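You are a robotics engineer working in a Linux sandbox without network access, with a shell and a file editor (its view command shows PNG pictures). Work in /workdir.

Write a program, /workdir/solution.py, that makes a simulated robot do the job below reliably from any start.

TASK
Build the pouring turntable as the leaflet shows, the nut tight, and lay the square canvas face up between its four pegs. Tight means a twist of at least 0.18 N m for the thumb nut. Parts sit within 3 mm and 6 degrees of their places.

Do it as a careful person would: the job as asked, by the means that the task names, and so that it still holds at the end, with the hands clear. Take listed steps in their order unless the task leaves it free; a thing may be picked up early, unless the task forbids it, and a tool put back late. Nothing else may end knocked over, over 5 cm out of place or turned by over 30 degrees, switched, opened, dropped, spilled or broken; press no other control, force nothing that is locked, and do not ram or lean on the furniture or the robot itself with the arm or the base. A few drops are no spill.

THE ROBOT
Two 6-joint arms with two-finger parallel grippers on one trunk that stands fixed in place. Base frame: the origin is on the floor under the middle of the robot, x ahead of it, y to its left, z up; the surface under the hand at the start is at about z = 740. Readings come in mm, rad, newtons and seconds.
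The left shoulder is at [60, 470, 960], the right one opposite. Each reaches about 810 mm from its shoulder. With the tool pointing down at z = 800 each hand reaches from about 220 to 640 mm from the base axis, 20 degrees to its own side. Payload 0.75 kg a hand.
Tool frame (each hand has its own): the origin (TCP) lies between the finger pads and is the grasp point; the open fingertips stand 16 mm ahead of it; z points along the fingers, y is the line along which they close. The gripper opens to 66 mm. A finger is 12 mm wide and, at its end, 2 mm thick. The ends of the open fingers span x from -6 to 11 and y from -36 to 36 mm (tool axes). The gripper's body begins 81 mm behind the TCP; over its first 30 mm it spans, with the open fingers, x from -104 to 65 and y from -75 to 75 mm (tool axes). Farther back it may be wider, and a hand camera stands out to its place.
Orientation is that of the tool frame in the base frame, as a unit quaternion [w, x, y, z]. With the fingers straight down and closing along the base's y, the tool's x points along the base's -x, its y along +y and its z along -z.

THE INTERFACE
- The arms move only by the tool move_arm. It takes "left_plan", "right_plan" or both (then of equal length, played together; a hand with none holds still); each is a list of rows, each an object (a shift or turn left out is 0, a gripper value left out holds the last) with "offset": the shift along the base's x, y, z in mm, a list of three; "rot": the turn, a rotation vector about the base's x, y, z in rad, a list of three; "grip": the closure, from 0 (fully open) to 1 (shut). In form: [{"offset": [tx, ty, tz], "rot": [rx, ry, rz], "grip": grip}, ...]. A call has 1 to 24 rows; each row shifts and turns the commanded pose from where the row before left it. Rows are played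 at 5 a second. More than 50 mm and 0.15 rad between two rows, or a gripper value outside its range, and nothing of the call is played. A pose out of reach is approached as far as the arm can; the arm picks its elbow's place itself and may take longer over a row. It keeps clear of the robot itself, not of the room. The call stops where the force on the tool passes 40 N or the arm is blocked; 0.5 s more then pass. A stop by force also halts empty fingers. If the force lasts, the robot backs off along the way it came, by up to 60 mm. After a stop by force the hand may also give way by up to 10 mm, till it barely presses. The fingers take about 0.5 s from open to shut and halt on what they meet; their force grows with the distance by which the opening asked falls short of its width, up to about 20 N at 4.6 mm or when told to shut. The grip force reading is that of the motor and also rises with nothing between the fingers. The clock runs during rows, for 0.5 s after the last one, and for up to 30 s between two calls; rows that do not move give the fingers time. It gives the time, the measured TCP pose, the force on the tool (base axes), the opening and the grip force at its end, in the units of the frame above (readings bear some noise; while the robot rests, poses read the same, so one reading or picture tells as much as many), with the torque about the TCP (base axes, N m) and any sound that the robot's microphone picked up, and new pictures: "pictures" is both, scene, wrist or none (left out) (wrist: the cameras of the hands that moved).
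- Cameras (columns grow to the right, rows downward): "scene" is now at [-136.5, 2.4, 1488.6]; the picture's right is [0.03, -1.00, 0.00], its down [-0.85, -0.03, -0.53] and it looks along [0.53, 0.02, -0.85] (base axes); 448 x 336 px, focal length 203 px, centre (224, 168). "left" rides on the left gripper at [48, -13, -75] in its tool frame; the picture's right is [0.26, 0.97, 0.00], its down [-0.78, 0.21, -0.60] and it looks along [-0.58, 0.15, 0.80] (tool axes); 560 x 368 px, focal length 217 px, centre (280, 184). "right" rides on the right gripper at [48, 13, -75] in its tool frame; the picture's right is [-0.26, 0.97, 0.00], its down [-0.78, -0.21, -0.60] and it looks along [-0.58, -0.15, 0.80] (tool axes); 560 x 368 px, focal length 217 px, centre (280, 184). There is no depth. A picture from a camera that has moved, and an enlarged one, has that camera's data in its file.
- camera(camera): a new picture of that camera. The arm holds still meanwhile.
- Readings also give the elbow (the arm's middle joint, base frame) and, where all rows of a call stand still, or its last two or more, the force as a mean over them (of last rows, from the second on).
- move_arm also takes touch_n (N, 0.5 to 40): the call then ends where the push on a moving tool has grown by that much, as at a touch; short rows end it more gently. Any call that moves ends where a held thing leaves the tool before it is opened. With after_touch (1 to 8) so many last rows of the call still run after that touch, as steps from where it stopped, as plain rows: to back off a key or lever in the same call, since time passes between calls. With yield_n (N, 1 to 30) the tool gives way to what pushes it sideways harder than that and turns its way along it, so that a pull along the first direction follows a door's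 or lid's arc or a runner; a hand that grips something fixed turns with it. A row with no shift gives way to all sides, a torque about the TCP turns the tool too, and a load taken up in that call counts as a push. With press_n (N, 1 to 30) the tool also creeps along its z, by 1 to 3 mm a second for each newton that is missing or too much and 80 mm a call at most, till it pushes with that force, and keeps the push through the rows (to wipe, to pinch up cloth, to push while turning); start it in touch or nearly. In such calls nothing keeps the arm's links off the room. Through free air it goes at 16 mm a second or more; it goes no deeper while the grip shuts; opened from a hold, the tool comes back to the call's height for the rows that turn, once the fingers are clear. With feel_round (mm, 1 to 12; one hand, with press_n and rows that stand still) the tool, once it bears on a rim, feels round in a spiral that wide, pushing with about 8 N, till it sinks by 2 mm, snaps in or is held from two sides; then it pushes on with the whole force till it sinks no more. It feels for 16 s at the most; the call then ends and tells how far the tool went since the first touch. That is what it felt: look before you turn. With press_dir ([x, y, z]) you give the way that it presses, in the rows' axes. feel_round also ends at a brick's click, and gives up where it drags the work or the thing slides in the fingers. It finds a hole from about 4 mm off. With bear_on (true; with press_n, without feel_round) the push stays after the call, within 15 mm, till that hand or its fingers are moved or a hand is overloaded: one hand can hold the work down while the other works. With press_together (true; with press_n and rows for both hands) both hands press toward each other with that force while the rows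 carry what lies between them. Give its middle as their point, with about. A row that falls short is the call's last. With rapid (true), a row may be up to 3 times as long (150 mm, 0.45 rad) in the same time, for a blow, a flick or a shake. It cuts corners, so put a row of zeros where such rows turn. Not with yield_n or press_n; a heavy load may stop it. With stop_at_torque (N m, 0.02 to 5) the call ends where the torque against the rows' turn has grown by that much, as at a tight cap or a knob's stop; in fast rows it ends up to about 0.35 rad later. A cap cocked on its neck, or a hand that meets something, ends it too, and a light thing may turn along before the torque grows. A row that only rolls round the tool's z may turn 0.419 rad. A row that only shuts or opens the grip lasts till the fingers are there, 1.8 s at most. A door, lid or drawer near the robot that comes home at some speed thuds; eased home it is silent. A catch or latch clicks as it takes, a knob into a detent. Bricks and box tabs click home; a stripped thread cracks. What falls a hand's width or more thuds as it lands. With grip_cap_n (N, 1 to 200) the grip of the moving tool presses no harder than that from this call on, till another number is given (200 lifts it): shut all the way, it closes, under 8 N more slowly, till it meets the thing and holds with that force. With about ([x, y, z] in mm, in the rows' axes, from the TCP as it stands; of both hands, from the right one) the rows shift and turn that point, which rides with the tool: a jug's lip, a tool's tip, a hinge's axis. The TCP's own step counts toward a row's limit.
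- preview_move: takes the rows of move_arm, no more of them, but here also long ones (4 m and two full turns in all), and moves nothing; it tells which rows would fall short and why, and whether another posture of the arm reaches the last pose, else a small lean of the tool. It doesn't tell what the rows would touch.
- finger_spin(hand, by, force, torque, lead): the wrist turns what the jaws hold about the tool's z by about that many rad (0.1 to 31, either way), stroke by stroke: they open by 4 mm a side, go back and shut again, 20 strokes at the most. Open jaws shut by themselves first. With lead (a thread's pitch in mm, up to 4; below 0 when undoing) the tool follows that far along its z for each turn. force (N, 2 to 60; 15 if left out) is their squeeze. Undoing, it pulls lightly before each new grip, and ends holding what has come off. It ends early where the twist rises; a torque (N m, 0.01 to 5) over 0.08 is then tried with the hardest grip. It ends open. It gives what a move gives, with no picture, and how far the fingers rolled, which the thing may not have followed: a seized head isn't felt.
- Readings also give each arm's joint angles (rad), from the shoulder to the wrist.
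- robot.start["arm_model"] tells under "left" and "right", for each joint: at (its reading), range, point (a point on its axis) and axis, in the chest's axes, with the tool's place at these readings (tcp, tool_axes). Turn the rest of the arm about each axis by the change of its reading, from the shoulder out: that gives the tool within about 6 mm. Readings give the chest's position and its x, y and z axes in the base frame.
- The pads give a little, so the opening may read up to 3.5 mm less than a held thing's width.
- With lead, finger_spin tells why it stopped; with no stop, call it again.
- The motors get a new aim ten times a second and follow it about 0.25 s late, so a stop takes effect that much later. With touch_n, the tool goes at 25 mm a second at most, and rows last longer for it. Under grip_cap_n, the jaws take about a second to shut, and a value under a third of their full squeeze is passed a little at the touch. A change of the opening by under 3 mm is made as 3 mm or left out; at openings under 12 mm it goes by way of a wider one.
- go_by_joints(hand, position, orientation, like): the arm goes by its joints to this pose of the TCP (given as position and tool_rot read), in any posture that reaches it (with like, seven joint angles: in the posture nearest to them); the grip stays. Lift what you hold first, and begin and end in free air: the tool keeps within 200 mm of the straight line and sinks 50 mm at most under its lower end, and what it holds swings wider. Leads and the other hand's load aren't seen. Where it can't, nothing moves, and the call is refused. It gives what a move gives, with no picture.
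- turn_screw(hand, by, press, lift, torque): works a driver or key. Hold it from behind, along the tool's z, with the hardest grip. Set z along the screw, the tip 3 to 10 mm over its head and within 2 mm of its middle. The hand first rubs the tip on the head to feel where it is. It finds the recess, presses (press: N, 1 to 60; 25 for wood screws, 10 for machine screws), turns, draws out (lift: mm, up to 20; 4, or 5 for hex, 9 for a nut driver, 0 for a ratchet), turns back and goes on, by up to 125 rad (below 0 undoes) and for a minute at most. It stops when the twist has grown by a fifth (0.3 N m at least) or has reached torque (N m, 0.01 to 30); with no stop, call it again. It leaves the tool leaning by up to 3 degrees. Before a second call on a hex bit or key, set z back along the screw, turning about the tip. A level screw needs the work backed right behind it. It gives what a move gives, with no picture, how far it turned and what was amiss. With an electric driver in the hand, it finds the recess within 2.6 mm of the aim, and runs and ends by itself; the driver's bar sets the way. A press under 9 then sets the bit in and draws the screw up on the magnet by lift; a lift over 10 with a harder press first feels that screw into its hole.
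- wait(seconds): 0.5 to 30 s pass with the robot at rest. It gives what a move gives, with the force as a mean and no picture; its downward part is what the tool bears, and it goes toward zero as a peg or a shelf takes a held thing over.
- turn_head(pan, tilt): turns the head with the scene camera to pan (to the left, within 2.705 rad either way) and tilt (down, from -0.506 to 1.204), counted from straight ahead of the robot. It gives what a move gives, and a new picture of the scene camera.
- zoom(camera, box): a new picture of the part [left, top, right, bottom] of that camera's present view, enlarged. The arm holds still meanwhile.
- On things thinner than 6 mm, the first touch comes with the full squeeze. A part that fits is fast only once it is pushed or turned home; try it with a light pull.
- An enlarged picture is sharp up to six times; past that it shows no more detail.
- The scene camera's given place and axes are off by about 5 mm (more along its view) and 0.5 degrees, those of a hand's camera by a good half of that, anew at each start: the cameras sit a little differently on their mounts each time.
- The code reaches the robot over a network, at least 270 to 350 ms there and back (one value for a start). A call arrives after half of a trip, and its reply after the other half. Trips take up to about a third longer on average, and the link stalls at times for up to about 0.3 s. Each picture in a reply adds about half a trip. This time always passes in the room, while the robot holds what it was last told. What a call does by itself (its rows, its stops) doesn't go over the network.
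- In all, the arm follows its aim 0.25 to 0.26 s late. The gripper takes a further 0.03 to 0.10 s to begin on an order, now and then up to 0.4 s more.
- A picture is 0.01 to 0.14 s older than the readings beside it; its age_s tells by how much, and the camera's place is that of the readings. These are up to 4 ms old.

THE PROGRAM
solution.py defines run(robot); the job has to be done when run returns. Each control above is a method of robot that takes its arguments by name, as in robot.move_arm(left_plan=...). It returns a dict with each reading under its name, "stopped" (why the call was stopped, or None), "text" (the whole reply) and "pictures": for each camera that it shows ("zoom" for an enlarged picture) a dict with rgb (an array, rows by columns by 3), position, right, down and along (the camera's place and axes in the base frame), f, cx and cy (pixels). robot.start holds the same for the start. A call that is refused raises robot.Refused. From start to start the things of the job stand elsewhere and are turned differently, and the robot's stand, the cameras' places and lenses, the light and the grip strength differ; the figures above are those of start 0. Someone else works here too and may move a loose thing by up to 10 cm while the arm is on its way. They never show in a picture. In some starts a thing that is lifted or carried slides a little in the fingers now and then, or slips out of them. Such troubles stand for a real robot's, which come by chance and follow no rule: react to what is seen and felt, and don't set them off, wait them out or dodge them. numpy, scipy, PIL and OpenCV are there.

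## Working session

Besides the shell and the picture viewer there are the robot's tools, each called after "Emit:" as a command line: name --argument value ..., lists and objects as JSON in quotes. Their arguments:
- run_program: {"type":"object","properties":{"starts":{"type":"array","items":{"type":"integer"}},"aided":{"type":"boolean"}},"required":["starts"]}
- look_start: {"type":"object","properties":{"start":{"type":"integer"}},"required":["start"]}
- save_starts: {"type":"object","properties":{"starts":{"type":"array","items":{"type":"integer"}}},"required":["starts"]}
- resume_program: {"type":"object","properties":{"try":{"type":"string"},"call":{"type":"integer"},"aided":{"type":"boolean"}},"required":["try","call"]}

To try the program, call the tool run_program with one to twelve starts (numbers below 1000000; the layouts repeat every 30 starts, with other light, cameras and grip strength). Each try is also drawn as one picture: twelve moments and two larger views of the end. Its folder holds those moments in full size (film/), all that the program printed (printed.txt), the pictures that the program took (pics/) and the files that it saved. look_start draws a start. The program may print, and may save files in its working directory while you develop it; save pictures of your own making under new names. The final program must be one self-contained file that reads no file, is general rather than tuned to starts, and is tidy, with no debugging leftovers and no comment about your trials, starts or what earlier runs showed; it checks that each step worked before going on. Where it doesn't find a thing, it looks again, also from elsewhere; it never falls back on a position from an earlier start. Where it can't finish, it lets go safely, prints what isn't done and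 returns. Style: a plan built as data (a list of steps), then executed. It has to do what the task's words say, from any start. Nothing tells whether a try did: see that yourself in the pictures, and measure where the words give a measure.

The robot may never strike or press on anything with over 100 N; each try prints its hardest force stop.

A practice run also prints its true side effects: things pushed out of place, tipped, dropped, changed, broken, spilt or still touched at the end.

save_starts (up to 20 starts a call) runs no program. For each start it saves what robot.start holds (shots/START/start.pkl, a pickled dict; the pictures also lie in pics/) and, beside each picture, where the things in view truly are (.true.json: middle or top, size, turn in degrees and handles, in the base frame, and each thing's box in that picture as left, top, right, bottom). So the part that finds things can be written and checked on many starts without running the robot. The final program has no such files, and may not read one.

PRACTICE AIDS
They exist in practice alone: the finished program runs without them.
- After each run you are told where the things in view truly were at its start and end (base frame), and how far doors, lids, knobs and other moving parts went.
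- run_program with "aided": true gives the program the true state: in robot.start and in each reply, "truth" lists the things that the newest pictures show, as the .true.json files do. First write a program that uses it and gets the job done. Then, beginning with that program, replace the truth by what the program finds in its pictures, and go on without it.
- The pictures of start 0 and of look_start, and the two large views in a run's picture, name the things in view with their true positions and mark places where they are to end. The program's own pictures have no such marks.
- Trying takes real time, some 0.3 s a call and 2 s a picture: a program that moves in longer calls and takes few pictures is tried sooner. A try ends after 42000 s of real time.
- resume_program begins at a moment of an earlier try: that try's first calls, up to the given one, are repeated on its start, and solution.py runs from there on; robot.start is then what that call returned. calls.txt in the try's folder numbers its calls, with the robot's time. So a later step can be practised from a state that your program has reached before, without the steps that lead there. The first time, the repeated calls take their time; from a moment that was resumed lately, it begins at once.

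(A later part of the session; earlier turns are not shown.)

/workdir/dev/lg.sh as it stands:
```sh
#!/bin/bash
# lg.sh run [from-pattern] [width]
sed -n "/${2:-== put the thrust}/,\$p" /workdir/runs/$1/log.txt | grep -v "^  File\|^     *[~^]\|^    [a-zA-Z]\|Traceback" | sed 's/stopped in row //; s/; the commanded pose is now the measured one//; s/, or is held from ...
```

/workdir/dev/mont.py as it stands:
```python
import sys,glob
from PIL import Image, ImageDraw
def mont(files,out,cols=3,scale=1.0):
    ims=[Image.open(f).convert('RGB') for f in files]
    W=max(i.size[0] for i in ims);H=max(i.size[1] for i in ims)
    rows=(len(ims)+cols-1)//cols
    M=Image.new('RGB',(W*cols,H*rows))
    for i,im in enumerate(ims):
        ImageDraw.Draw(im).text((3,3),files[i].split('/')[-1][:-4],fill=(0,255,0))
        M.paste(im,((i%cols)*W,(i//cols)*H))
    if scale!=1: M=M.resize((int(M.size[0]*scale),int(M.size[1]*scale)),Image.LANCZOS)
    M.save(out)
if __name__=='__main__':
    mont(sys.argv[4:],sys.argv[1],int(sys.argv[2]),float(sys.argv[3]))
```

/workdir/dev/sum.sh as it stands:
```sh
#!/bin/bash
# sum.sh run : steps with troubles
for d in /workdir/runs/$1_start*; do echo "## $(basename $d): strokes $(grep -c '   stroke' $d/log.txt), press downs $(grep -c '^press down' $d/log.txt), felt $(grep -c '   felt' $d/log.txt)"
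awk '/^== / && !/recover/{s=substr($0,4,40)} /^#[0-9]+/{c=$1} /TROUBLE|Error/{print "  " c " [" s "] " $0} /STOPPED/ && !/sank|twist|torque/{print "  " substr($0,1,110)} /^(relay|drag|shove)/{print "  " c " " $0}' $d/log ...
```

Emit:
run_program --starts '[16,19,34,35,36,37,38,41]' --aided true

```text
start 16: the program ran to its end; ended at 843 s after 545 calls; force stops 0; side effects: none; picture: runs/048_start16/film.png
truly, at the start (base frame, mm): spindle foot middle [438.0, 41.0, 771.0], turned 113.0 degrees; thrust bearing middle [310.0, 199.0, 745.0], turned -71.0 degrees; turntable hub middle [263.0, 110.0, 765.0], turned 96.0 degrees; blue cross arm middle [301.0, -158.0, 747.0], turned -89.0 degrees; pink cross arm middle [234.0, -163.0, 747.0], turned -89.0 degrees; canvas peg middle [358.0, -104.0, 763.0], turned -87.0 degrees; canvas peg middle [361.0, -159.0, 763.0], turned -87.0 degrees; canvas peg middle [364.0, -214.0, 763.0], turned -87.0 degrees; canvas peg middle [237.0, -364.0, 759.0], turned 98.0 degrees; square blank canvas middle [439.0, 270.0, 788.0], turned -102.0 degrees; thumb nut middle [509.0, -191.0, 753.0], turned -84.0 degrees; peg block middle [362.0, -186.0, 748.0], turned -87.0 degrees; washer board middle [507.0, -166.0, 748.0], turned -84.0 degrees; canvas stand block middle [439.0, 270.0, 760.0], turned -102.0 degrees
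truly, at the end (base frame, mm): spindle foot middle [287.0, 37.0, 771.0], turned 107.0 degrees; turntable hub middle [288.0, 36.0, 806.0], turned 77.0 degrees; blue cross arm middle [288.0, 37.0, 816.0], turned 21.0 degrees; pink cross arm middle [288.0, 37.0, 816.0], turned -68.0 degrees; steel washer middle [288.0, 36.0, 824.0], turned -45.0 degrees; canvas peg middle [358.0, -104.0, 763.0], turned -87.0 degrees; canvas peg middle [361.0, -159.0, 763.0], turned -87.0 degrees; canvas peg middle [363.0, -215.0, 763.0], turned -87.0 degrees; canvas peg middle [237.0, -364.0, 759.0], turned 98.0 degrees; square blank canvas middle [439.0, 270.0, 788.0], turned -102.0 degrees; thumb nut middle [293.0, 42.0, 835.0], turned 3.0 degrees; canvas stand block middle [439.0, 270.0, 760.0], turned -102.0 degrees; peg block middle [362.0, -186.0, 748.0], turned -87.0 degrees; washer board middle [510.0, -171.0, 748.0], turned -84.0 degrees
Trying to put the pink arm across it: the right hand does not get to the pink arm.
Trying to put the pink arm across it: the right hand does not get to the pink arm.
Trying to put the pink arm across it: the right hand does not get to the pink arm.
Trying to screw the thumb nut tight: the nut is not where it should be.
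Trying to screw the thumb nut tight: the nut is not where it should be.
Trying to screw the thumb nut tight: the nut is not where it should be.
Trying to screw the thumb nut tight: the nut is not where it should be.
Trying to screw the thumb nut tight: the nut is not where it should be.
Trying to screw the thumb nut tight: the nut is not where it should be.
Not done: screw the thumb nut tight; put a peg into the first hole of the blue arm; put a peg into the second hole of the blue arm; put a peg into the first hole of the pink arm; put a peg into the second hole of the pink arm; lay the canvas between the pegs
cpu 35

start 19: the program ran to its end; ended at 503 s after 290 calls; force stops 0; side effects: none; picture: runs/048_start19/film.png
truly, at the start (base frame, mm): spindle foot middle [501.0, 25.0, 771.0], turned 91.0 degrees; thrust bearing middle [372.0, -14.0, 745.0], turned 75.0 degrees; turntable hub middle [252.0, 189.0, 765.0], turned -109.0 degrees; blue cross arm middle [328.0, -197.0, 747.0], turned -90.0 degrees; pink cross arm middle [272.0, -233.0, 747.0], turned -88.0 degrees; canvas peg middle [403.0, -206.0, 763.0], turned -94.0 degrees; canvas peg middle [400.0, -261.0, 763.0], turned -94.0 degrees; canvas peg middle [396.0, -315.0, 763.0], turned -94.0 degrees; canvas peg middle [393.0, -370.0, 763.0], turned -94.0 degrees; square blank canvas middle [502.0, 241.0, 788.0], turned -115.0 degrees; thumb nut middle [497.0, -233.0, 753.0], turned -77.0 degrees; peg block middle [398.0, -288.0, 748.0], turned -94.0 degrees; washer board middle [514.0, -191.0, 748.0], turned -100.0 degrees; canvas stand block middle [502.0, 241.0, 760.0], turned -115.0 degrees; leaflet middle [757.0, 111.0, 873.0], turned -79.0 degrees
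truly, at the end (base frame, mm): spindle foot middle [358.0, 3.0, 771.0], turned 87.0 degrees; thrust bearing middle [359.0, 3.0, 775.0], turned 108.0 degrees; turntable hub middle [299.0, -25.0, 780.0], turned 3.0 degrees; blue cross arm middle [296.0, -26.0, 789.0], turned 28.0 degrees; pink cross arm middle [296.0, -26.0, 789.0], turned -61.0 degrees; canvas peg middle [403.0, -206.0, 763.0], turned -94.0 degrees; canvas peg middle [400.0, -261.0, 763.0], turned -94.0 degrees; canvas peg middle [396.0, -315.0, 763.0], turned -94.0 degrees; canvas peg middle [393.0, -370.0, 763.0], turned -94.0 degrees; square blank canvas middle [502.0, 241.0, 788.0], turned -115.0 degrees; thumb nut middle [497.0, -233.0, 753.0], turned -77.0 degrees; peg block middle [398.0, -288.0, 748.0], turned -94.0 degrees; canvas stand block middle [502.0, 241.0, 760.0], turned -115.0 degrees; washer board middle [514.0, -191.0, 748.0], turned -100.0 degrees
Trying to put the pink arm across it: the blue arm is not where it should be.
Trying to put the pink arm across it: the pink arm is not where it should be.
Trying to put the pink arm across it: the pink arm is not where it should be.
Trying to put the pink arm across it: the pink arm is not where it should be.
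Trying to put the pink arm across it: the pink arm is not where it should be.
Trying to put the pink arm across it: the pink arm is not where it should be.
Not done: put the pink arm across it; put the washer on the stud; set the thumb nut on the stud; screw the thumb nut tight; put a peg into the first hole of the blue arm; put a peg into the second hole of the blue arm; put a peg into the first hole of the pink arm; put a peg into the second hole of the pink arm; lay the canvas between the pegs
cpu 30

start 34: the program ran to its end; ended at 1279 s after 853 calls; force stops 0; side effects: none; picture: runs/048_start34/film.png
truly, at the start (base frame, mm): spindle foot middle [299.0, 42.0, 771.0], turned 170.0 degrees; thrust bearing middle [209.0, 186.0, 745.0], turned -177.0 degrees; turntable hub middle [427.0, 100.0, 765.0], turned -170.0 degrees; blue cross arm middle [280.0, -203.0, 747.0], turned -84.0 degrees; steel washer middle [480.0, -96.0, 757.0], turned -86.0 degrees; canvas peg middle [360.0, -123.0, 763.0], turned -94.0 degrees; canvas peg middle [356.0, -178.0, 763.0], turned -94.0 degrees; canvas peg middle [351.0, -233.0, 763.0], turned -94.0 degrees; canvas peg middle [315.0, -346.0, 759.0], turned 127.0 degrees; square blank canvas middle [415.0, 252.0, 788.0], turned -115.0 degrees; thumb nut middle [474.0, -170.0, 753.0], turned 104.0 degrees; peg block middle [354.0, -206.0, 748.0], turned -94.0 degrees; washer board middle [482.0, -126.0, 748.0], turned -86.0 degrees; leaflet middle [676.0, 50.0, 873.0], turned -75.0 degrees
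truly, at the end (base frame, mm): spindle foot middle [298.0, 43.0, 771.0], turned 170.0 degrees; thrust bearing middle [298.0, 44.0, 775.0], turned -118.0 degrees; turntable hub middle [298.0, 44.0, 806.0], turned 106.0 degrees; blue cross arm middle [298.0, 44.0, 816.0], turned 20.0 degrees; pink cross arm middle [298.0, 44.0, 816.0], turned 110.0 degrees; canvas peg middle [221.0, 16.0, 830.0], turned -71.0 degrees; canvas peg middle [327.0, -33.0, 830.0], turned -89.0 degrees; canvas peg middle [270.0, 121.0, 830.0], turned 107.0 degrees; canvas peg middle [375.0, 72.0, 830.0], turned -122.0 degrees; square blank canvas middle [298.0, 43.0, 844.0], turned -160.0 degrees; canvas stand block middle [425.0, 260.0, 760.0], turned -124.0 degrees; peg block middle [351.0, -208.0, 748.0], turned -93.0 degrees; washer board middle [485.0, -126.0, 748.0], turned -86.0 degrees
Trying to put the washer on the stud: the washer does not go into its place.
The nut is tight at 0.25 N m.
The turntable is built and the canvas lies on it.
cpu 52

start 35: the program ran to its end; ended at 628 s after 252 calls; force stops 0; side effects: none; picture: runs/048_start35/film.png
truly, at the start (base frame, mm): spindle foot middle [354.0, 31.0, 771.0], turned -78.0 degrees; thrust bearing middle [236.0, 296.0, 745.0], turned 44.0 degrees; turntable hub middle [216.0, 142.0, 765.0], turned -173.0 degrees; blue cross arm middle [262.0, -210.0, 747.0], turned 89.0 degrees; steel washer middle [497.0, -104.0, 757.0], turned -92.0 degrees; canvas peg middle [362.0, -115.0, 763.0], turned -103.0 degrees; canvas peg middle [349.0, -168.0, 763.0], turned -103.0 degrees; canvas peg middle [337.0, -222.0, 763.0], turned -103.0 degrees; canvas peg middle [324.0, -275.0, 763.0], turned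 -103.0 degrees; square blank canvas middle [391.0, 306.0, 788.0], turned -104.0 degrees; thumb nut middle [495.0, -159.0, 753.0], turned -92.0 degrees; peg block middle [343.0, -195.0, 748.0], turned -103.0 degrees; washer board middle [496.0, -134.0, 748.0], turned -92.0 degrees; leaflet middle [684.0, 45.0, 873.0], turned -83.0 degrees
truly, at the end (base frame, mm): spindle foot middle [354.0, 31.0, 771.0], turned -78.0 degrees; turntable hub middle [216.0, 142.0, 765.0], turned -173.0 degrees; blue cross arm middle [262.0, -210.0, 747.0], turned 89.0 degrees; steel washer middle [497.0, -104.0, 757.0], turned -92.0 degrees; canvas peg middle [362.0, -115.0, 763.0], turned -103.0 degrees; canvas peg middle [349.0, -168.0, 763.0], turned -103.0 degrees; canvas peg middle [337.0, -222.0, 763.0], turned -103.0 degrees; canvas peg middle [324.0, -275.0, 763.0], turned -103.0 degrees; square blank canvas middle [391.0, 306.0, 788.0], turned -104.0 degrees; thumb nut middle [495.0, -159.0, 753.0], turned -92.0 degrees; canvas stand block middle [391.0, 306.0, 760.0], turned -104.0 degrees; peg block middle [343.0, -195.0, 748.0], turned -103.0 degrees; washer board middle [496.0, -134.0, 748.0], turned -92.0 degrees
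Trying to put the thrust bearing on the spindle: the bearing is not where it should be.
Trying to put the thrust bearing on the spindle: no bearing is to be found.
Trying to put the thrust bearing on the spindle: no bearing is to be found.
Trying to put the thrust bearing on the spindle: no bearing is to be found.
Trying to put the thrust bearing on the spindle: no bearing is to be found.
Trying to put the thrust bearing on the spindle: no bearing is to be found.
Not done: put the thrust bearing on the spindle; put the hub on the spindle; slide the foot within reach of both hands; put the blue arm on the stud; put the pink arm across it; put the washer on the stud; set the thumb nut on the stud; screw the thumb nut tight; put a peg into the first hole of the blue arm; put a peg into the second hole of the blue arm; put a peg into the first hole of the pink arm; put a peg into the second hole of the pink arm; lay the canvas between the pegs
cpu 70

start 36: the program ran to its end; ended at 1743 s after 996 calls; force stops 0; side effects: none; picture: runs/048_start36/film.png
truly, at the start (base frame, mm): spindle foot middle [361.0, 10.0, 771.0], turned -86.0 degrees; thrust bearing middle [285.0, 332.0, 745.0], turned -14.0 degrees; turntable hub middle [230.0, 147.0, 765.0], turned 124.0 degrees; blue cross arm middle [269.0, -239.0, 747.0], turned -86.0 degrees; steel washer middle [443.0, -156.0, 757.0], turned -91.0 degrees; canvas peg middle [349.0, -132.0, 763.0], turned -86.0 degrees; canvas peg middle [352.0, -187.0, 763.0], turned -86.0 degrees; canvas peg middle [355.0, -242.0, 763.0], turned -86.0 degrees; canvas peg middle [440.0, -373.0, 759.0], turned 158.0 degrees; square blank canvas middle [393.0, 249.0, 788.0], turned -79.0 degrees; thumb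 nut middle [442.0, -211.0, 753.0], turned -91.0 degrees; peg block middle [354.0, -215.0, 748.0], turned -86.0 degrees; washer board middle [442.0, -186.0, 748.0], turned -91.0 degrees; leaflet middle [627.0, 54.0, 873.0], turned -100.0 degrees; canvas stand block middle [393.0, 249.0, 760.0], turned -79.0 degrees
truly, at the end (base frame, mm): spindle foot middle [357.0, 15.0, 771.0], turned -88.0 degrees; turntable hub middle [357.0, 15.0, 806.0], turned 2.0 degrees; blue cross arm middle [357.0, 15.0, 816.0], turned -99.0 degrees; pink cross arm middle [357.0, 15.0, 816.0], turned -8.0 degrees; canvas peg middle [327.0, -93.0, 754.0], turned -147.0 degrees; canvas peg middle [344.0, -66.0, 830.0], turned 129.0 degrees; square blank canvas middle [393.0, 249.0, 788.0], turned -79.0 degrees; thumb nut middle [357.0, 15.0, 830.0], turned 178.0 degrees; canvas stand block middle [393.0, 249.0, 760.0], turned -79.0 degrees; peg block middle [353.0, -214.0, 748.0], turned -86.0 degrees; washer board middle [445.0, -195.0, 748.0], turned -91.0 degrees
The nut is tight at 0.27 N m.
Trying to put a peg into the first hole of the blue arm: the peg did not stay in its place.
Trying to put a peg into the first hole of the blue arm: the blue arm is not where it should be.
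Trying to put a peg into the first hole of the blue arm: the right hand cannot push there.
Trying to put a peg into the first hole of the blue arm: the peg does not go into its place.
Trying to put a peg into the first hole of the blue arm: the right hand does not reach there.
Trying to put a peg into the first hole of the blue arm: the peg does not go into its place.
Not done: put a peg into the first hole of the blue arm; put a peg into the second hole of the blue arm; put a peg into the first hole of the pink arm; put a peg into the second hole of the pink arm; lay the canvas between the pegs
cpu 70

start 37: the program ran to its end; ended at 1130 s after 725 calls; force stops 0; side effects: none; picture: runs/048_start37/film.png
truly, at the start (base frame, mm): spindle foot middle [494.0, -16.0, 771.0], turned 106.0 degrees; thrust bearing middle [340.0, 126.0, 745.0], turned 94.0 degrees; turntable hub middle [249.0, 140.0, 765.0], turned -72.0 degrees; blue cross arm middle [330.0, -222.0, 747.0], turned -92.0 degrees; pink cross arm middle [357.0, -432.0, 747.0], turned 152.0 degrees; canvas peg middle [415.0, -165.0, 763.0], turned -91.0 degrees; canvas peg middle [414.0, -220.0, 763.0], turned -91.0 degrees; canvas peg middle [413.0, -275.0, 763.0], turned -91.0 degrees; canvas peg middle [412.0, -330.0, 763.0], turned -91.0 degrees; square blank canvas middle [475.0, 262.0, 788.0], turned -109.0 degrees; thumb nut middle [544.0, -242.0, 753.0], turned -107.0 degrees; peg block middle [413.0, -247.0, 748.0], turned -91.0 degrees; canvas stand block middle [475.0, 262.0, 760.0], turned -109.0 degrees; washer board middle [552.0, -219.0, 748.0], turned -107.0 degrees; leaflet middle [728.0, 111.0, 873.0], turned -81.0 degrees
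truly, at the end (base frame, mm): spindle foot middle [377.0, -12.0, 771.0], turned 104.0 degrees; thrust bearing middle [377.0, -12.0, 775.0], turned -72.0 degrees; turntable hub middle [377.0, -12.0, 806.0], turned -136.0 degrees; blue cross arm middle [377.0, -12.0, 816.0], turned 23.0 degrees; pink cross arm middle [376.0, -12.0, 816.0], turned 113.0 degrees; canvas peg middle [452.0, 20.0, 830.0], turned -152.0 degrees; canvas peg middle [408.0, -88.0, 830.0], turned -5.0 degrees; canvas peg middle [344.0, 63.0, 830.0], turned 101.0 degrees; canvas peg middle [301.0, -44.0, 830.0], turned -75.0 degrees; square blank canvas middle [377.0, -13.0, 844.0], turned -157.0 degrees; peg block middle [420.0, -250.0, 748.0], turned -85.0 degrees; canvas stand block middle [475.0, 261.0, 760.0], turned -108.0 degrees; washer board middle [552.0, -219.0, 748.0], turned -107.0 degrees
The nut is tight at 0.33 N m.
The turntable is built and the canvas lies on it.
cpu 35

start 38: the program ran to its end; ended at 1141 s after 703 calls; force stops 0; side effects: none; picture: runs/048_start38/film.png
truly, at the start (base frame, mm): spindle foot middle [341.0, 27.0, 771.0], turned -83.0 degrees; thrust bearing middle [379.0, 200.0, 745.0], turned 112.0 degrees; turntable hub middle [272.0, 154.0, 765.0], turned -102.0 degrees; blue cross arm middle [271.0, -212.0, 747.0], turned -89.0 degrees; steel washer middle [492.0, -113.0, 757.0], turned -107.0 degrees; canvas peg middle [332.0, -110.0, 763.0], turned -87.0 degrees; canvas peg middle [334.0, -165.0, 763.0], turned -87.0 degrees; canvas peg middle [337.0, -219.0, 763.0], turned -87.0 degrees; canvas peg middle [321.0, -337.0, 759.0], turned 17.0 degrees; square blank canvas middle [390.0, 304.0, 788.0], turned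 -65.0 degrees; thumb nut middle [453.0, -157.0, 753.0], turned -174.0 degrees; peg block middle [336.0, -192.0, 748.0], turned -87.0 degrees; washer board middle [483.0, -142.0, 748.0], turned -107.0 degrees; canvas stand block middle [390.0, 304.0, 760.0], turned -65.0 degrees; leaflet middle [701.0, 172.0, 873.0], turned -83.0 degrees
truly, at the end (base frame, mm): spindle foot middle [341.0, 27.0, 771.0], turned -83.0 degrees; thrust bearing middle [340.0, 28.0, 775.0], turned 132.0 degrees; turntable hub middle [341.0, 27.0, 806.0], turned -61.0 degrees; blue cross arm middle [341.0, 28.0, 816.0], turned 23.0 degrees; pink cross arm middle [341.0, 28.0, 816.0], turned 114.0 degrees; canvas peg middle [308.0, 103.0, 830.0], turned -139.0 degrees; canvas peg middle [265.0, -4.0, 830.0], turned -63.0 degrees; canvas peg middle [374.0, -47.0, 830.0], turned -21.0 degrees; canvas peg middle [416.0, 59.0, 830.0], turned -33.0 degrees; square blank canvas middle [341.0, 28.0, 844.0], turned -67.0 degrees; canvas stand block middle [389.0, 306.0, 760.0], turned -66.0 degrees; peg block middle [332.0, -192.0, 748.0], turned -87.0 degrees; washer board middle [481.0, -135.0, 748.0], turned -108.0 degrees
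The nut is tight at 0.28 N m.
The turntable is built and the canvas lies on it.
cpu 40

start 41: the program ran to its end; ended at 1163 s after 738 calls; force stops 0; side effects: none; picture: runs/048_start41/film.png
truly, at the start (base frame, mm): spindle foot middle [436.0, 18.0, 771.0], turned -85.0 degrees; thrust bearing middle [554.0, 99.0, 745.0], turned -160.0 degrees; turntable hub middle [464.0, 175.0, 765.0], turned 87.0 degrees; blue cross arm middle [378.0, -225.0, 747.0], turned 91.0 degrees; pink cross arm middle [316.0, -228.0, 747.0], turned -96.0 degrees; steel washer middle [575.0, -46.0, 757.0], turned -68.0 degrees; canvas peg middle [450.0, -167.0, 763.0], turned -94.0 degrees; canvas peg middle [446.0, -222.0, 763.0], turned -94.0 degrees; canvas peg middle [442.0, -277.0, 763.0], turned -94.0 degrees; canvas peg middle [439.0, -332.0, 763.0], turned -94.0 degrees; square blank canvas middle [508.0, 318.0, 788.0], turned -70.0 degrees; washer board middle [586.0, -73.0, 748.0], turned -68.0 degrees; peg block middle [444.0, -249.0, 748.0], turned -94.0 degrees; canvas stand block middle [508.0, 318.0, 760.0], turned -70.0 degrees; leaflet middle [770.0, 25.0, 873.0], turned -85.0 degrees
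truly, at the end (base frame, mm): spindle foot middle [383.0, -30.0, 771.0], turned -87.0 degrees; thrust bearing middle [383.0, -30.0, 775.0], turned 91.0 degrees; turntable hub middle [383.0, -30.0, 806.0], turned -29.0 degrees; blue cross arm middle [383.0, -31.0, 816.0], turned 13.0 degrees; pink cross arm middle [383.0, -31.0, 816.0], turned 103.0 degrees; canvas peg middle [303.0, -49.0, 830.0], turned -48.0 degrees; canvas peg middle [364.0, 49.0, 830.0], turned 12.0 degrees; canvas peg middle [400.0, -111.0, 830.0], turned -4.0 degrees; canvas peg middle [463.0, -13.0, 830.0], turned 113.0 degrees; square blank canvas middle [383.0, -31.0, 844.0], turned -77.0 degrees; canvas stand block middle [508.0, 318.0, 760.0], turned -70.0 degrees; peg block middle [443.0, -251.0, 748.0], turned -93.0 degrees
Trying to put the pink arm across it: the pink arm is not where it should be.
The nut is tight at 0.26 N m.
The turntable is built and the canvas lies on it.
cpu 41
```

```bash
cd /workdir; dev/sum.sh 048 10; dev/lg.sh 048_start16 "== put the pink" 170 | head -90
```

```text
## 048_start16: strokes 1, press downs 0, felt 1
  #107 shove left [-148.41   -2.84    0.  ]
  #173 drag right [27.8  0.   0. ]
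  #198 [put the pink arm across it pink arm] !! TROUBLE the right hand does not get to the pink arm
  #219 [put the pink arm across it pink arm] !! TROUBLE the right hand does not get to the pink arm
  #241 [put the pink arm across it pink arm] !! TROUBLE the right hand does not get to the pink arm
  #410 [screw the thumb nut tight nut] !! TROUBLE the nut is not where it should be
  #440 [screw the thumb nut tight nut] !! TROUBLE the nut is not where it should be
  #466 [screw the thumb nut tight nut] !! TROUBLE the nut is not where it should be
  #491 [screw the thumb nut tight nut] !! TROUBLE the nut is not where it should be
  #514 [screw the thumb nut tight nut] !! TROUBLE the nut is not where it should be
## 048_start19: strokes 0, press downs 0, felt 2
  #103 shove left [-134.27  -19.29    0.  ]
  #204 [put the pink arm across it pink arm] !! TROUBLE the blue arm is not where it should be
  #220 [put the pink arm across it pink arm] !! TROUBLE the pink arm is not where it should be
  #236 [put the pink arm across it pink arm] !! TROUBLE the pink arm is not where it should be
  #253 [put the pink arm across it pink arm] !! TROUBLE the pink arm is not where it should be
  #269 [put the pink arm across it pink arm] !! TROUBLE the pink arm is not where it should be
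  #285 [put the pink arm across it pink arm] !! TROUBLE the pink arm is not where it should be
## 048_start34: strokes 10, press downs 1, felt 2
  #142 drag right [62.23  0.    0.  ]
  #286 [put the washer on the stud washer] !! TROUBLE the washer does not go into its place
## 048_start35: strokes 0, press downs 0, felt 0
  #28 [put the thrust bearing on the spindle be] !! TROUBLE the bearing is not where it should be
  #73 [put the thrust bearing on the spindle be] !! TROUBLE no bearing is to be found
  #117 [put the thrust bearing on the spindle be] !! TROUBLE no bearing is to be found
  #161 [put the thrust bearing on the spindle be] !! TROUBLE no bearing is to be found
  #204 [put the thrust bearing on the spindle be] !! TROUBLE no bearing is to be found
  #247 [put the thrust bearing on the spindle be] !! TROUBLE no bearing is to be found
## 048_start36: strokes 10, press downs 0, felt 16
  #144 drag right [63.95  0.    0.  ]
  #510 [put a peg into the first hole of the blu] !! TROUBLE the peg did not stay in its place
  #563 [put a peg into the first hole of the blu] !! TROUBLE the blue arm is not where it should be
  #642 [put a peg into the first hole of the blu] !! TROUBLE the right hand cannot push there
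  #775 [put a peg into the first hole of the blu] !! TROUBLE the peg does not go into its place
  #849 [put a peg into the first hole of the blu] !! TROUBLE the right hand does not reach there
  #961 [put a peg into the first hole of the blu] !! TROUBLE the peg does not go into its place
## 048_start37: strokes 9, press downs 0, felt 2
  #107 shove right [-109.08    2.42    0.  ]
## 048_start38: strokes 9, press downs 0, felt 4
  #138 drag right [68.74  0.    0.  ]
## 048_start41: strokes 8, press downs 0, felt 6
  #95 shove left [-46.65 -39.33   0.  ]
  #158 [put the pink arm across it pink arm] !! TROUBLE the pink arm is not where it should be
  #235 relay right [ 350. -180.]
== put the pink arm across it pink arm
drag right [27.8  0.   0. ]
#177 pic37 right: *pink arm 0.82/1.3(0.3,1.8,-0.1)
#180 pic38 right: *pink arm 0.81/1.8(0.5,1.7,-0.1)
#190 pic39 right: foot 0.46/1.1(1.0,1.0,0.3), *pink arm 0.84/1.0(0.5,1.8,-0.2)
move pink arm right 1.8 lean 0.0
#193 pic40 right: foot 0.58/0.7(1.1,1.2,0.3), *pink arm 0.83/1.0(0.7,1.7,-0.2)
#198 pic41 right: foot 0.53/0.8(1.2,1.2,0.3), *pink arm 0.81/0.5(0.8,1.7,-0.3)
!! TROUBLE the right hand does not get to the pink arm
== recover
#214 pic45 scene: foot 0.72/0.9(1.3,1.3,0.3)
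#214 pic45 scene: foot 0.69/1.3(1.5,1.3,0.3)
#214 pic45 scene: 
== put the pink arm across it pink arm
move pink arm right 1.86 lean 0.0
#216 pic46 right: foot 0.58/1.2(1.4,1.4,0.3), *pink arm 0.83/0.6(1.0,1.7,-0.3)
#219 pic47 right: foot 0.53/0.8(1.5,1.4,0.3), *pink arm 0.80/0.5(1.0,1.7,-0.3)
!! TROUBLE the right hand does not get to the pink arm
== recover
#235 pic51 scene: foot 0.73/0.8(1.5,1.5,0.3)
#235 pic51 scene: foot 0.68/1.2(1.7,1.4,0.3)
#235 pic51 scene: 
== put the pink arm across it pink arm
move pink arm right 1.86 lean 0.0
#237 pic52 right: foot 0.60/1.0(1.7,1.5,0.3), *pink arm 0.83/0.2(1.2,1.7,-0.3)
#241 pic53 right: foot 0.55/0.6(1.7,1.5,0.3), *pink arm 0.82/0.4(1.2,1.7,-0.3)
!! TROUBLE the right hand does not get to the pink arm
== recover
#258 pic57 scene: foot 0.72/0.8(1.8,1.5,0.3)
#258 pic57 scene: foot 0.69/1.4(1.8,1.5,0.3)
#258 pic57 scene: 
== put the pink arm across it pink arm
move pink arm right 1.87 lean 0.0
#260 pic58 right: foot 0.60/0.7(1.9,1.6,0.3), *pink arm 0.84/0.2(1.4,1.7,-0.3)
#265 pic59 right: foot 0.53/0.9(2.0,1.7,0.2), *pink arm 0.80/0.5(1.6,1.8,-0.3)
#277 pic60 right: *foot 0.66/1.4(2.2,1.3,0.2), *blue arm 0.77/1.5(1.1,2.3,-0.5), *pink arm 0.75/1.7(0.9,2.0,-0.0)
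#281 pic61 right: *foot 0.62/0.9(2.2,1.4,0.3), *blue arm 0.76/2.0(1.2,2.4,-0.5), *pink arm 0.78/0.4(1.3,1.6,-0.4)
   lower 2 | 18.9 e0.4 F-0 | 18.8 e0.7 F0 | 17.5 e1.3 F2 | 15.5 e1.2 F1 | 14.5 e0.8 F0 | 13.4 e0.6 F2 | 12.8 e0.9 F3 | 9.6 e0.2 F2 | 7.5 e0.7 F3 | 5.8 e0.8 F6
#296 pic62 right: *foot 0.68/0.5(2.2,1.4,0.3), *blue arm 0.77/2.2(1.4,2.2,-0.4), *pink arm 0.79/0.5(1.3,2.0,0.2)
   miss [ 0.13 -0.14  5.67]
#300 pic63 right: *foot 0.68/0.5(2.2,1.4,0.2), *blue arm 0.76/2.9(2.2,3.1,-0.5)
#301 pic64 right: foot 0.59/1.4(2.2,1.4,0.2), *pink arm 0.77/0.6(1.3,2.4,-0.5)
   gauge pink arm [0.77 0.77 0.76 0.77 0.   0.  ] [-0.15 -0.42 -0.21] (1.7,1.9,-0.7)
== put the washer on the stud washer
move washer right 0.56 lean 0.15
#304 pic65 right: *washer 0.78/0.7(2.7,0.5,0.1)
#308 pic66 right: *washer 0.80/0.7(2.6,0.5,0.2)
#319 pic67 right: blue arm 0.72/4.3, *foot 0.62/1.0(2.1,1.3,0.1), *hub 0.56/0.7(2.0,2.1,-0.0), *washer 0.82/1.6(0.7,1.6,-0.2)
#323 pic68 right: *foot! 0.00/0.0(2.2,1.3,0.0), *hub! 0.10/0.3(2.0,2.1,-0.1), *washer 0.82/0.3(1.5,1.6,0.1)
   lower 3 | 7.5 e0.3 F2 | 6.6 e0.2 F3
#334 pic69 right: *foot! 0.00/0.0(2.2,1.3,0.1), *hub 0.34/0.3(2.1,2.1,-0.1), *washer 0.81/0.4(1.7,1.6,0.6)
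   miss [-0.21 -0.78  6.11]
#339 pic70 right: *foot 0.64/0.3(2.2,1.2,0.0), *hub 0.42/0.2(2.1,2.0,-0.1)
#340 pic71 right: *washer 0.85/0.9(0.9,1.4,1.2)
   gauge washer [0.85 0.85 0.85 0.  ] [-0.   -0.43  1.16] (1.0,1.8,0.6)
== set the thumb nut on the stud nut
move nut right 1.54 lean 0.0
#343 pic72 right: *nut 0.58/0.4(3.2,1.6,0.8)
#348 pic73 right: *nut 0.64/0.5(3.3,1.6,0.8)
#355 pic74 right: *foot 0.59/1.2(2.2,1.4,-0.1), *hub 0.44/0.4(2.1,2.1,-0.2), *nut 0.54/0.9(1.2,2.5,-1.3)
#358 pic75 right: *foot 0.60/0.9(2.2,1.4,-0.1), *hub! 0.00/0.0(2.2,2.1,-0.2), *nut 0.55/0.3(1.1,2.8,-0.5)
   lower 2 | 4.5 e0.7 F2 | 3.4 e1.2 F1 | 1.1 e1.5 F0 | 0.6 e1.5 F7 | 0.7 e1.3 F5
#367 pic76 right: *foot 0.59/0.8(2.3,1.6,-0.0), *hub! 0.00/0.0(2.3,2.3,-1.2), *nut 0.71/0.4(1.0,1.1,-0.7)
   miss [-0.8  -0.61  0.45]
#371 pic77 right: *foot 0.63/1.4(2.4,1.6,-0.0), *hub! 0.00/0.0(1.7,2.4,-0.1)
#372 pic78 right: blue arm 0.64/3.0, foot 0.54/1.7(2.4,1.6,-0.0), *nut 0.61/1.2(0.3,1.6,0.0)
   gauge nut [0.57 0.57 0.57] [-0.45 -0.16  5.47] (0.9,2.3,-1.7)
== screw the thumb nut tight nut
tighten left 0.04
#376 pic79 right: *foot 0.66/1.3(2.7,1.6,-0.1), *pink arm 0.84/2.4(1.8,2.2,-0.9)
#380 pic80 right: *foot 0.68/1.7(2.7,1.6,-0.1), *pink arm 0.86/1.5(1.8,2.2,-0.9)
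#387 pic81 left: *foot 0.67/1.0(2.7,1.5,-0.0), *nut 0.68/0.9(1.6,2.0,-1.1)
#390 pic82 left: *foot 0.66/1.0(2.6,1.4,-0.0), *nut 0.62/1.0(1.6,1.9,-1.1)
#394 pic83 left: hub! 0.22/0.2, *foot 0.56/0.7(2.7,1.6,-0.1), *nut 0.63/0.3(1.6,2.3,-1.1)
   nut [-0.65 -0.38  6.03] hub:[288, 36, 806] y159 t0 blue arm:[288, 36, 816] y25 t0 nut:[288, 36, 837] y-38 t0 tool [ 0.96 -1.77 20.37] friction 0.09
   stroke 26.2 tool [288.73  39.93 846.53] | 0.01 g26.2
#409 pic84 left: pink arm 0.65/3.4, hub! 0.28/0.7, washer! 0.25/0.4, *foot 0.53/1.1(2.7,1.6,-0.1), *nut! 0.13/1.6(-2.6,-3.2,0.5)
#410 pic85 left: hub! 0.28/0.6, *foot 0.53/0.5(2.7,1.6,-0.1), *nut! 0.23/1.3(-2.5,-3.2,0.5)
!! TROUBLE the nut is not where it should be
== recover
#421 pic89 scene: foot 0.67/0.7(2.7,1.6,-0.1)
#421 pic89 scene: foot 0.61/1.2(2.6,1.6,-0.1)
#421 pic89 scene: 
== screw the thumb nut tight nut
tighten left 0.04
#424 pic90 right: nut! 0.32/0.5, *foot 0.68/0.8(2.8,1.5,-0.1), *pink arm 0.83/1.5(2.0,1.7,-0.9)
#427 pic91 right: nut! 0.13/0.1, *foot 0.69/1.1(2.7,1.5,-0.1), *pink arm 0.83/1.3(2.1,1.8,-0.9)
#439 pic92 left: blue arm 0.65/3.0, *foot 0.67/1.0(2.7,1.4,-0.0), *nut! 0.17/1.2(-3.2,-3.4,0.4)
#440 pic93 left: *foot 0.61/1.6(2.6,1.5,-0.0), *nut! 0.13/1.2(-3.1,-3.4,0.5)
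!! TROUBLE the nut is not where it should be
```

```bash
cd /workdir && python3 dev/mont.py /tmp/m.jpg 3 1 runs/048_start16/ov0{76,78,82,83,84,93}.jpg; cat dev/calls.py; python3 dev/calls.py 048_start16 390 409 | cut -c1-220
```

```text
import sys,pickle,numpy as np
exec(open('src/10_geometry.py').read());np.set_printoptions(linewidth=220,suppress=True,precision=1)
log=pickle.load(open(f'runs/{sys.argv[1]}/log.pkl','rb'));a,b=int(sys.argv[2]),int(sys.argv[3]);last={}
for i,(n,kw,r) in enumerate(log[:b+1]):
    for h in SIDES:
        if h+'_position' not in r: continue
        T=pose(from_quaternion(r[h+'_tool_rot']),r[h+'_position']);q=np.array(r[h+'_joint angles'])[[0,1,3,4,5,6]]
        if i>=a and h+'_plan' in kw:
            c=np.sum([np.r_[x.get('offset',[0]*3),x.get('rot',[0]*3)] for x in kw[h+'_plan']],0);s=step_between(last[h][0],T)
            print(i,h[0],len(kw[h+'_plan']),'cmd',c[:3],(c[3:]*1e3).round(),'got',s[:3],(s[3:]*1e3).round(),'dq',((q-last[h][1])*1e3).round(),'F',np.round(r[h+'_force']),'gap',r[h+'_finger_gap'],r['stopped'] or '')
        last[h]=T,q
    if i>=a and n!='move_arm': print(i,n,r.get('text','')[:int(sys.argv[4]) if len(sys.argv)>4 else 0])
print({h:last[h][1].round(2).tolist() for h in last})
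390 camera 
391 l 1 cmd [-1.3 -1.2 -4. ] [-6.  6.  0.] got [-0.3 -1.1 -4.2] [-2.  1. -3.] dq [ 0.  8.  2.  5. -7. -3.] F [-2. -0.  3.] gap 42.0 
392 l 1 cmd [-1.   0.4 -4. ] [ 2.  5. -0.] got [-0.4  0.6 -4.5] [0. 4. 3.] dq [  0.   4.   7.   2. -13.   0.] F [-1. -0.  3.] gap 42.0 
393 l 20 cmd [0. 0. 0.] [ 163.   26. 2728.] got [-0.9  2.2 -3.9] [ 180.   -7. 2723.] dq [   0.    3.    9.   -2.   -5. 2729.] F [-4.  7.  1.] gap 42.0 
394 zoom 
395 l 2 cmd [-3.8  2.1 11.9] [-20. -16.  -6.] got [-0.6  2.9  2. ] [ 1. -6.  6.] dq [  0. -14.  17.  -5.  -7.   7.] F [  7. -10.  -3.] gap 42.0 
396 l 1 cmd [-0.1  0.8  0. ] [ 4.  0. -0.] got [-0.7  1.1  0.1] [-2.  1.  0.] dq [ 0. -5.  7.  0. -3.  0.] F [ 6. -9. -3.] gap 42.0 
397 l 1 cmd [ 0.5 -0.2 -0. ] [-1. -3. -0.] got [-0.1  0.   0.1] [0. 0. 0.] dq [0. 0. 2. 0. 0. 0.] F [ 4. -6. -3.] gap 42.0 
398 l 1 cmd [ 0.6 -0.2 -0. ] [-1. -3. -0.] got [0.  0.  0.1] [0. 0. 0.] dq [0. 0. 0. 0. 0. 0.] F [ 4. -5. -2.] gap 42.0 
399 l 1 cmd [ 0.6 -0.2 -0. ] [-1. -3. -0.] got [ 0.7 -0.7 -0.5] [-5. -9.  1.] dq [  0.   0.   3.  -3. -11.   4.] F [  6. -10.  -2.] gap 42.0 
400 l 2 cmd [0 0 0] [0. 0. 0.] got [-0.6  0.4  0. ] [ 4.  2. -3.] dq [ 1. -2.  0. -2.  4.  0.] F [ 2. -3.  1.] gap 26.2 
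401 l 24 cmd [ 0.   0.  -0.7] [ -146.   -34. -3297.] got [-0.4  0.8  9.1] [ 183.  -49. 2985.] dq [    0.     4.   -38.    -4.    64. -3290.] F [-4.  7.  0.] gap 26.2 
402 l 16 cmd [ 0.   0.  -0.4] [  -97.   -23. -2198.] got [ 1.5 -0.5 -8.2] [ -121.    37. -2193.] dq [    7.     0.    29.   -21.   -54. -2183.] F [ 4. -5. -3.] gap 26.2 
403 l 1 cmd [ 0.8  0.7 -3.4] [4. 3. 4.] got [-1.   0.2  0.4] [ 3.  3. -8.] dq [  0.   0.   0.   4.   4. -11.] F [ 1. -2. -2.] gap 26.2 
404 l 1 cmd [ 0.1  0.7 -2.3] [5. 2. 1.] got [ 0.3 -0.5 -0.2] [-5. -3. -2.] dq [ 0.  0.  0.  0. -4. -2.] F [ 4. -6.  1.] gap 26.2 
405 l 1 cmd [ 0.7 -1.1  0.9] [-3. -2.  1.] got [-0.5  0.8  0.1] [ 5.  3. -0.] dq [0. 0. 0. 0. 4. 0.] F [-2.  4. -1.] gap 26.2 
406 l 2 cmd [0 0 0] [0. 0. 0.] got [0.3 0.1 0.5] [-0.  0. -3.] dq [ 0.  0. -1. -2.  3.  0.] F [-3.  5. -2.] gap 46.2 
407 l 24 cmd [0. 0. 0.] [  82.   14. 3287.] got [ 1.6  0.8 -0.1] [ -107.    71. -2987.] dq [   0.   -2.    1.   -9.   -2. 3295.] F [-1.  5. -1.] gap 46.2 
408 l 16 cmd [0. 0. 0.] [  54.    9. 2191.] got [-1.3 -2.5  1.2] [  71.  -41. 2187.] dq [   0.    0.   -3.   13.   -1. 2186.] F [ 3. -5. -0.] gap 46.2 
409 zoom 
{'left': [1.06, 0.59, 1.41, 0.03, 1.18, 2.75], 'right': [0.71, 0.68, 1.77, 1.26, 0.93, 0.85]}
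```

View /tmp/m.jpg

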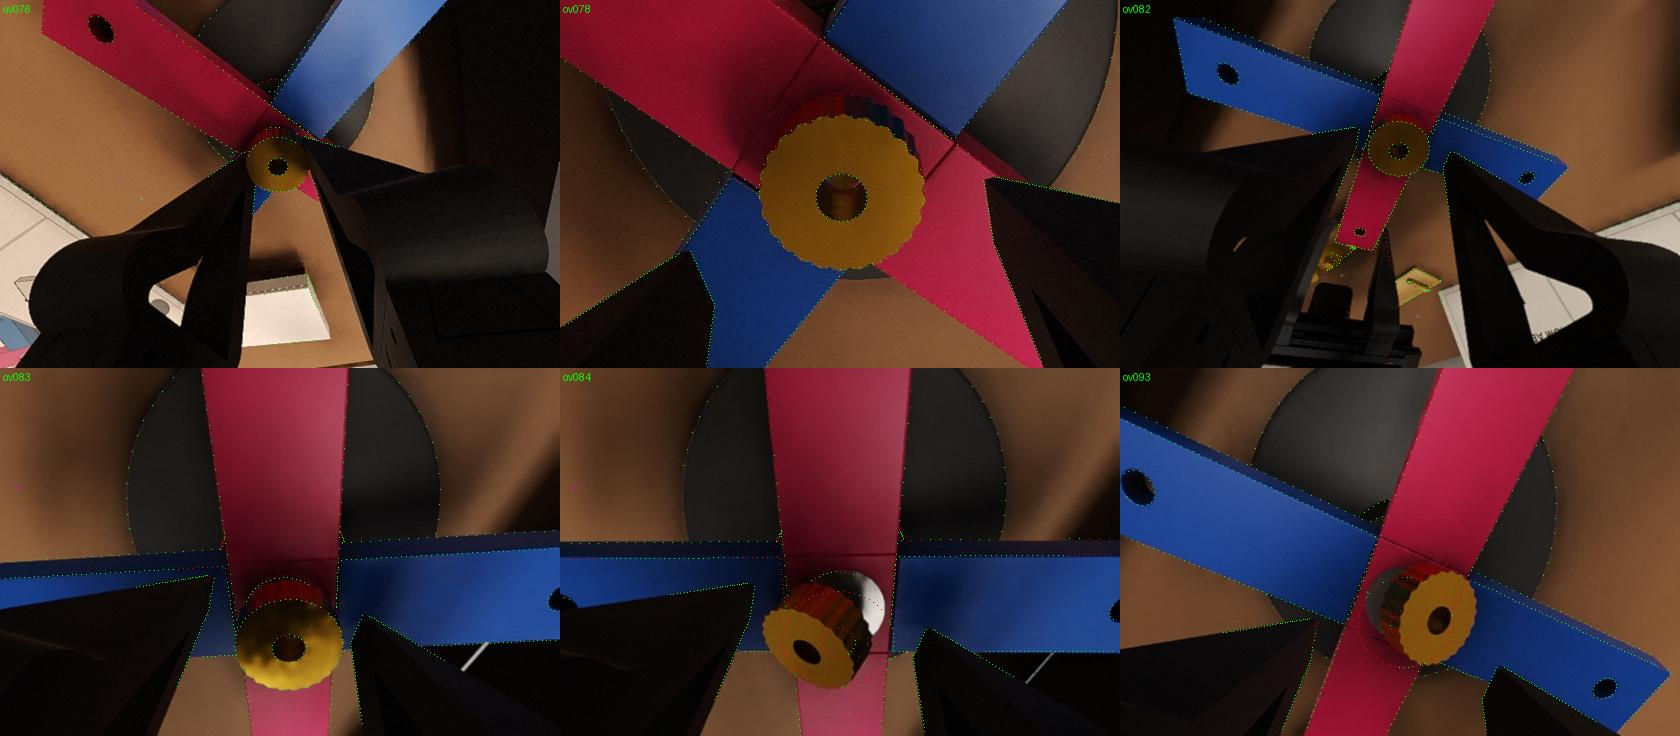

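```bash
cd /workdir && dev/lg.sh 048_start19 "== put the pink" 200 | head -24; python3 dev/calls.py 048_start19 180 204 | cut -c1-200; python3 dev/mont.py /tmp/m.jpg 3 1 runs/048_start19/ov0{39,40,41,42,43,44}.jpg
```

```text
== put the pink arm across it pink arm
move pink arm right 2.08 lean 0.0
#166 pic37 right: foot 0.65/1.4(-7.3,-4.7,0.6), *pink arm 0.82/1.1(-9.5,-4.4,-0.1)
#171 pic38 right: foot 0.65/1.4(-7.2,-4.6,0.6), *pink arm 0.80/1.0(-9.3,-4.1,-0.1)
#183 pic39 right: *foot 0.60/0.5(-7.1,-4.5,0.6), *blue arm 0.78/1.4(-6.1,-4.5,0.4), *pink arm 0.73/1.5(-6.4,-4.3,0.5)
#186 pic40 right: *foot 0.58/0.2(-7.1,-4.4,0.6), *blue arm 0.77/1.3(-6.0,-4.3,0.4), *pink arm 0.77/0.9(-5.7,-4.0,0.7)
   lower 1 | 15.6 e0.7 F6
#192 STOPPED 1 (right hand): it sank and bears again
   felt [ 3.33 -0.28  8.78]
   lower 1 | 8.9 e2.0 F-0 | 8.4 e2.5 F4 | 7.3 e2.8 F4 | 7.2 e2.9 F4
#198 pic41 right: *foot 0.63/0.3(-7.1,-4.3,0.6), *blue arm 0.79/1.4(-6.9,-5.1,0.4), *pink arm 0.79/0.6(-6.5,-4.2,0.6)
   miss [-0.24  1.87  7.22]
#203 pic42 right: pink arm! 0.28/0.9, hub! 0.03/0.3, *foot 0.39/1.2(-5.1,-3.3,0.6), *blue arm! 0.10/1.9(14.1,6.9,-14.6)
#204 pic43 right: pink arm! 0.24/0.9, hub! 0.04/0.6, stud! 0.00/0.0, *foot! 0.28/0.8(-5.1,-3.3,0.6), *blue arm! 0.07/2.1(14.1,6.9,-14.6)
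!! TROUBLE the blue arm is not where it should be
== recover
#213 pic47 scene: 
#213 pic47 scene: foot 0.47/0.6(-5.0,-3.1,0.6), hub! 0.30/1.9
#213 pic47 scene: 
  discover pink arm None 
#215 pic48 left: foot 0.42/0.5(-4.9,-3.3,0.6)
  merit 0.49 tilt 0
  discover pink arm [283. -57. 740.] (-21.9,-31.3,-44.1)
== put the pink arm across it pink arm
180 r 2 cmd [0 0 0] [0. 0. 0.] got [ 0.2 -0.6 -0.3] [-3. -3. -3.] dq [ 0.  0.  0. -7.  2.  8.] F [-2. -2.  1.] gap 29.4 
181 r 4 cmd [ 2.4  4.  42.8] [ 22. -14.   2.] got [ 0.9  0.7 36.3] [ 4. -1. -0.] dq [  -1. -108.  -11.   -2.  114.    2.] F [-0. -1. -6.] gap 29.4 
182 r 19 cmd [ 76.3 233.4  84.3] [ 19.   2. 440.] got [ 78.9 235.7  83.6] [ 39.   5. 439.] dq [  155.   544. -1300.    32.   738.  -277.] F [ -7. -14.  -1.] gap 29.4 
183 zoom 
184 r 2 cmd [  4.3  -0.1 -18.8] [-30. -13.   1.] got [  4.7  -1.3 -19. ] [-32.  -8.   4.] dq [  0.  44. -18. -25.  -4.   0.] F [ -7. -13.  -1.] gap 29.4 
185 r 1 cmd [-4.5 -0.5 -6.6] [-12.   3.   3.] got [-3.3  2.8 -3.2] [-4. -7. 10.] dq [ 11.   5.   0. -10.  -5.   1.] F [1. 1. 2.] gap 29.4 
186 zoom 
187 r 1 cmd [ 1.5 -1.1 -4. ] [-6. -8.  0.] got [ 0.   0.  -2.9] [ 2. -1.  2.] dq [  0.   2.   6.   0. -10.   0.] F [-0.  2.  3.] gap 29.4 
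188 r 1 cmd [ 0.7 -0.4 -3.6] [-2. -3.  0.] got [ 2.1 -0.4 -3.7] [-5. -8. -0.] dq [ 0.  5.  1. -9. -7.  2.] F [ 0. -0.  3.] gap 29.4 
189 r 1 cmd [-1.1 -0.  -0.8] [-0.  6. -0.] got [-2.4 -2.7 -4.2] [-15.  10.  -4.] dq [0. 5. 6. 2. 7. 4.] F [ -8. -14.   0.] gap 29.4 
190 r 1 cmd [ 0.9  2.3 -0.1] [12. -5.  0.] got [ 1.4  2.4 -0.1] [11. -5. -0.] dq [  0.   0.  -2.   0. -13.   0.] F [-1. -2.  0.] gap 29.4 
191 r 1 cmd [-0.4  0.4 -2.5] [ 2.  2. -0.] got [0.2 0.4 0. ] [ 4. -1. -0.] dq [ 1.  0.  0.  0. -1.  0.] F [-1. -1.  6.] gap 29.4 
192 r 1 cmd [0 0 0] [0. 0. 0.] got [ 0.5 -2.7 -7.2] [ 20. -13.  -6.] dq [ -3. -22.  71.   1. -74.   0.] F [4. 5. 3.] gap 29.4 stopped in row 1 (right hand): it sank and bears again, or is held from tw
193 r 1 cmd [0.9 0.9 3.9] [ 6. -3. -1.] got [ 0.  -0.7  0.5] [-2.  1.  0.] dq [-2. -2. -1. -1.  7.  0.] F [-2. -4. -1.] gap 29.4 
194 r 1 cmd [-0.4  0.9 -3.3] [5. 2. 0.] got [0.4 1.8 0.2] [ 7. -4. -0.] dq [ 0.  0.  0.  1. -8.  0.] F [-1. -3. -0.] gap 29.4 
195 r 1 cmd [-0.5  0.3 -3.4] [2. 3. 0.] got [ 0.8  1.3 -0.4] [ 6. -2.  0.] dq [  0.   2.   1.   2. -11.   0.] F [5. 8. 4.] gap 29.4 
196 r 1 cmd [-0.7 -0.1 -3. ] [-1.  4.  0.] got [ 0.2  0.2 -1.1] [ 3. -2. -0.] dq [ 0.  0.  4.  0. -5.  0.] F [4. 5. 4.] gap 29.4 
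197 r 1 cmd [-0.8 -0.2 -1.9] [-1.  4.  0.] got [ 0.2 -0.1 -0.1] [ 1.  2. -3.] dq [-2.  0.  2.  2. -2.  0.] F [-2. -4.  4.] gap 29.4 
198 camera 
199 r 1 cmd [1.8 1.8 7.5] [ 13. -10.   0.] got [-0.2 -0.3  0.1] [0. 0. 0.] dq [ 0. -2.  0.  2.  2.  0.] F [-4. -7. -2.] gap 29.4 
200 r 1 cmd [ 0.  -1.  -1.7] [-3.  1. -0.] got [-0.2  0.   0. ] [-1.  3. -2.] dq [ 0.  2. -2.  1.  2.  0.] F [2. 2. 2.] gap 29.4 
201 r 2 cmd [0 0 0] [0. 0. 0.] got [5.3 0.4 0.6] [ 12. -10.  -6.] dq [ -7.  -2.   0.  -1. -16.   0.] F [ 9. 12.  2.] gap 45.0 
202 r 5 cmd [ 2.4  2.2 55. ] [ 26. -15.   1.] got [-2.4 -0.5 40.1] [-4. 12.  3.] dq [  2. -37. -66.   7. 113.   0.] F [ 0.  1. -4.] gap 45.3 
203 camera 
204 zoom 
{'left': [0.08, -0.27, 2.1, -0.05, 1.28, 0.11], 'right': [1.01, 0.8, 0.92, 0.02, 1.35, -0.96]}Traceback (most recent call last):
  File "/workdir/dev/mont.py", line 14, in <module>
    mont(sys.argv[4:],sys.argv[1],int(sys.argv[2]),float(sys.argv[3]))
    ~~~~^^^^^^^^^^^^^^^^^^^^^^^^^^^^^^^^^^^^^^^^^^^^^^^^^^^^^^^^^^^^^^
  File "/workdir/dev/mont.py", line 4, in mont
    ims=[Image.open(f).convert('RGB') for f in files]
         ~~~~~~~~~~^^^
    fp = builtins.open(filename, "rb")
FileNotFoundError: [Errno 2] No such file or directory: 'runs/048_start19/ov044.jpg'
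```

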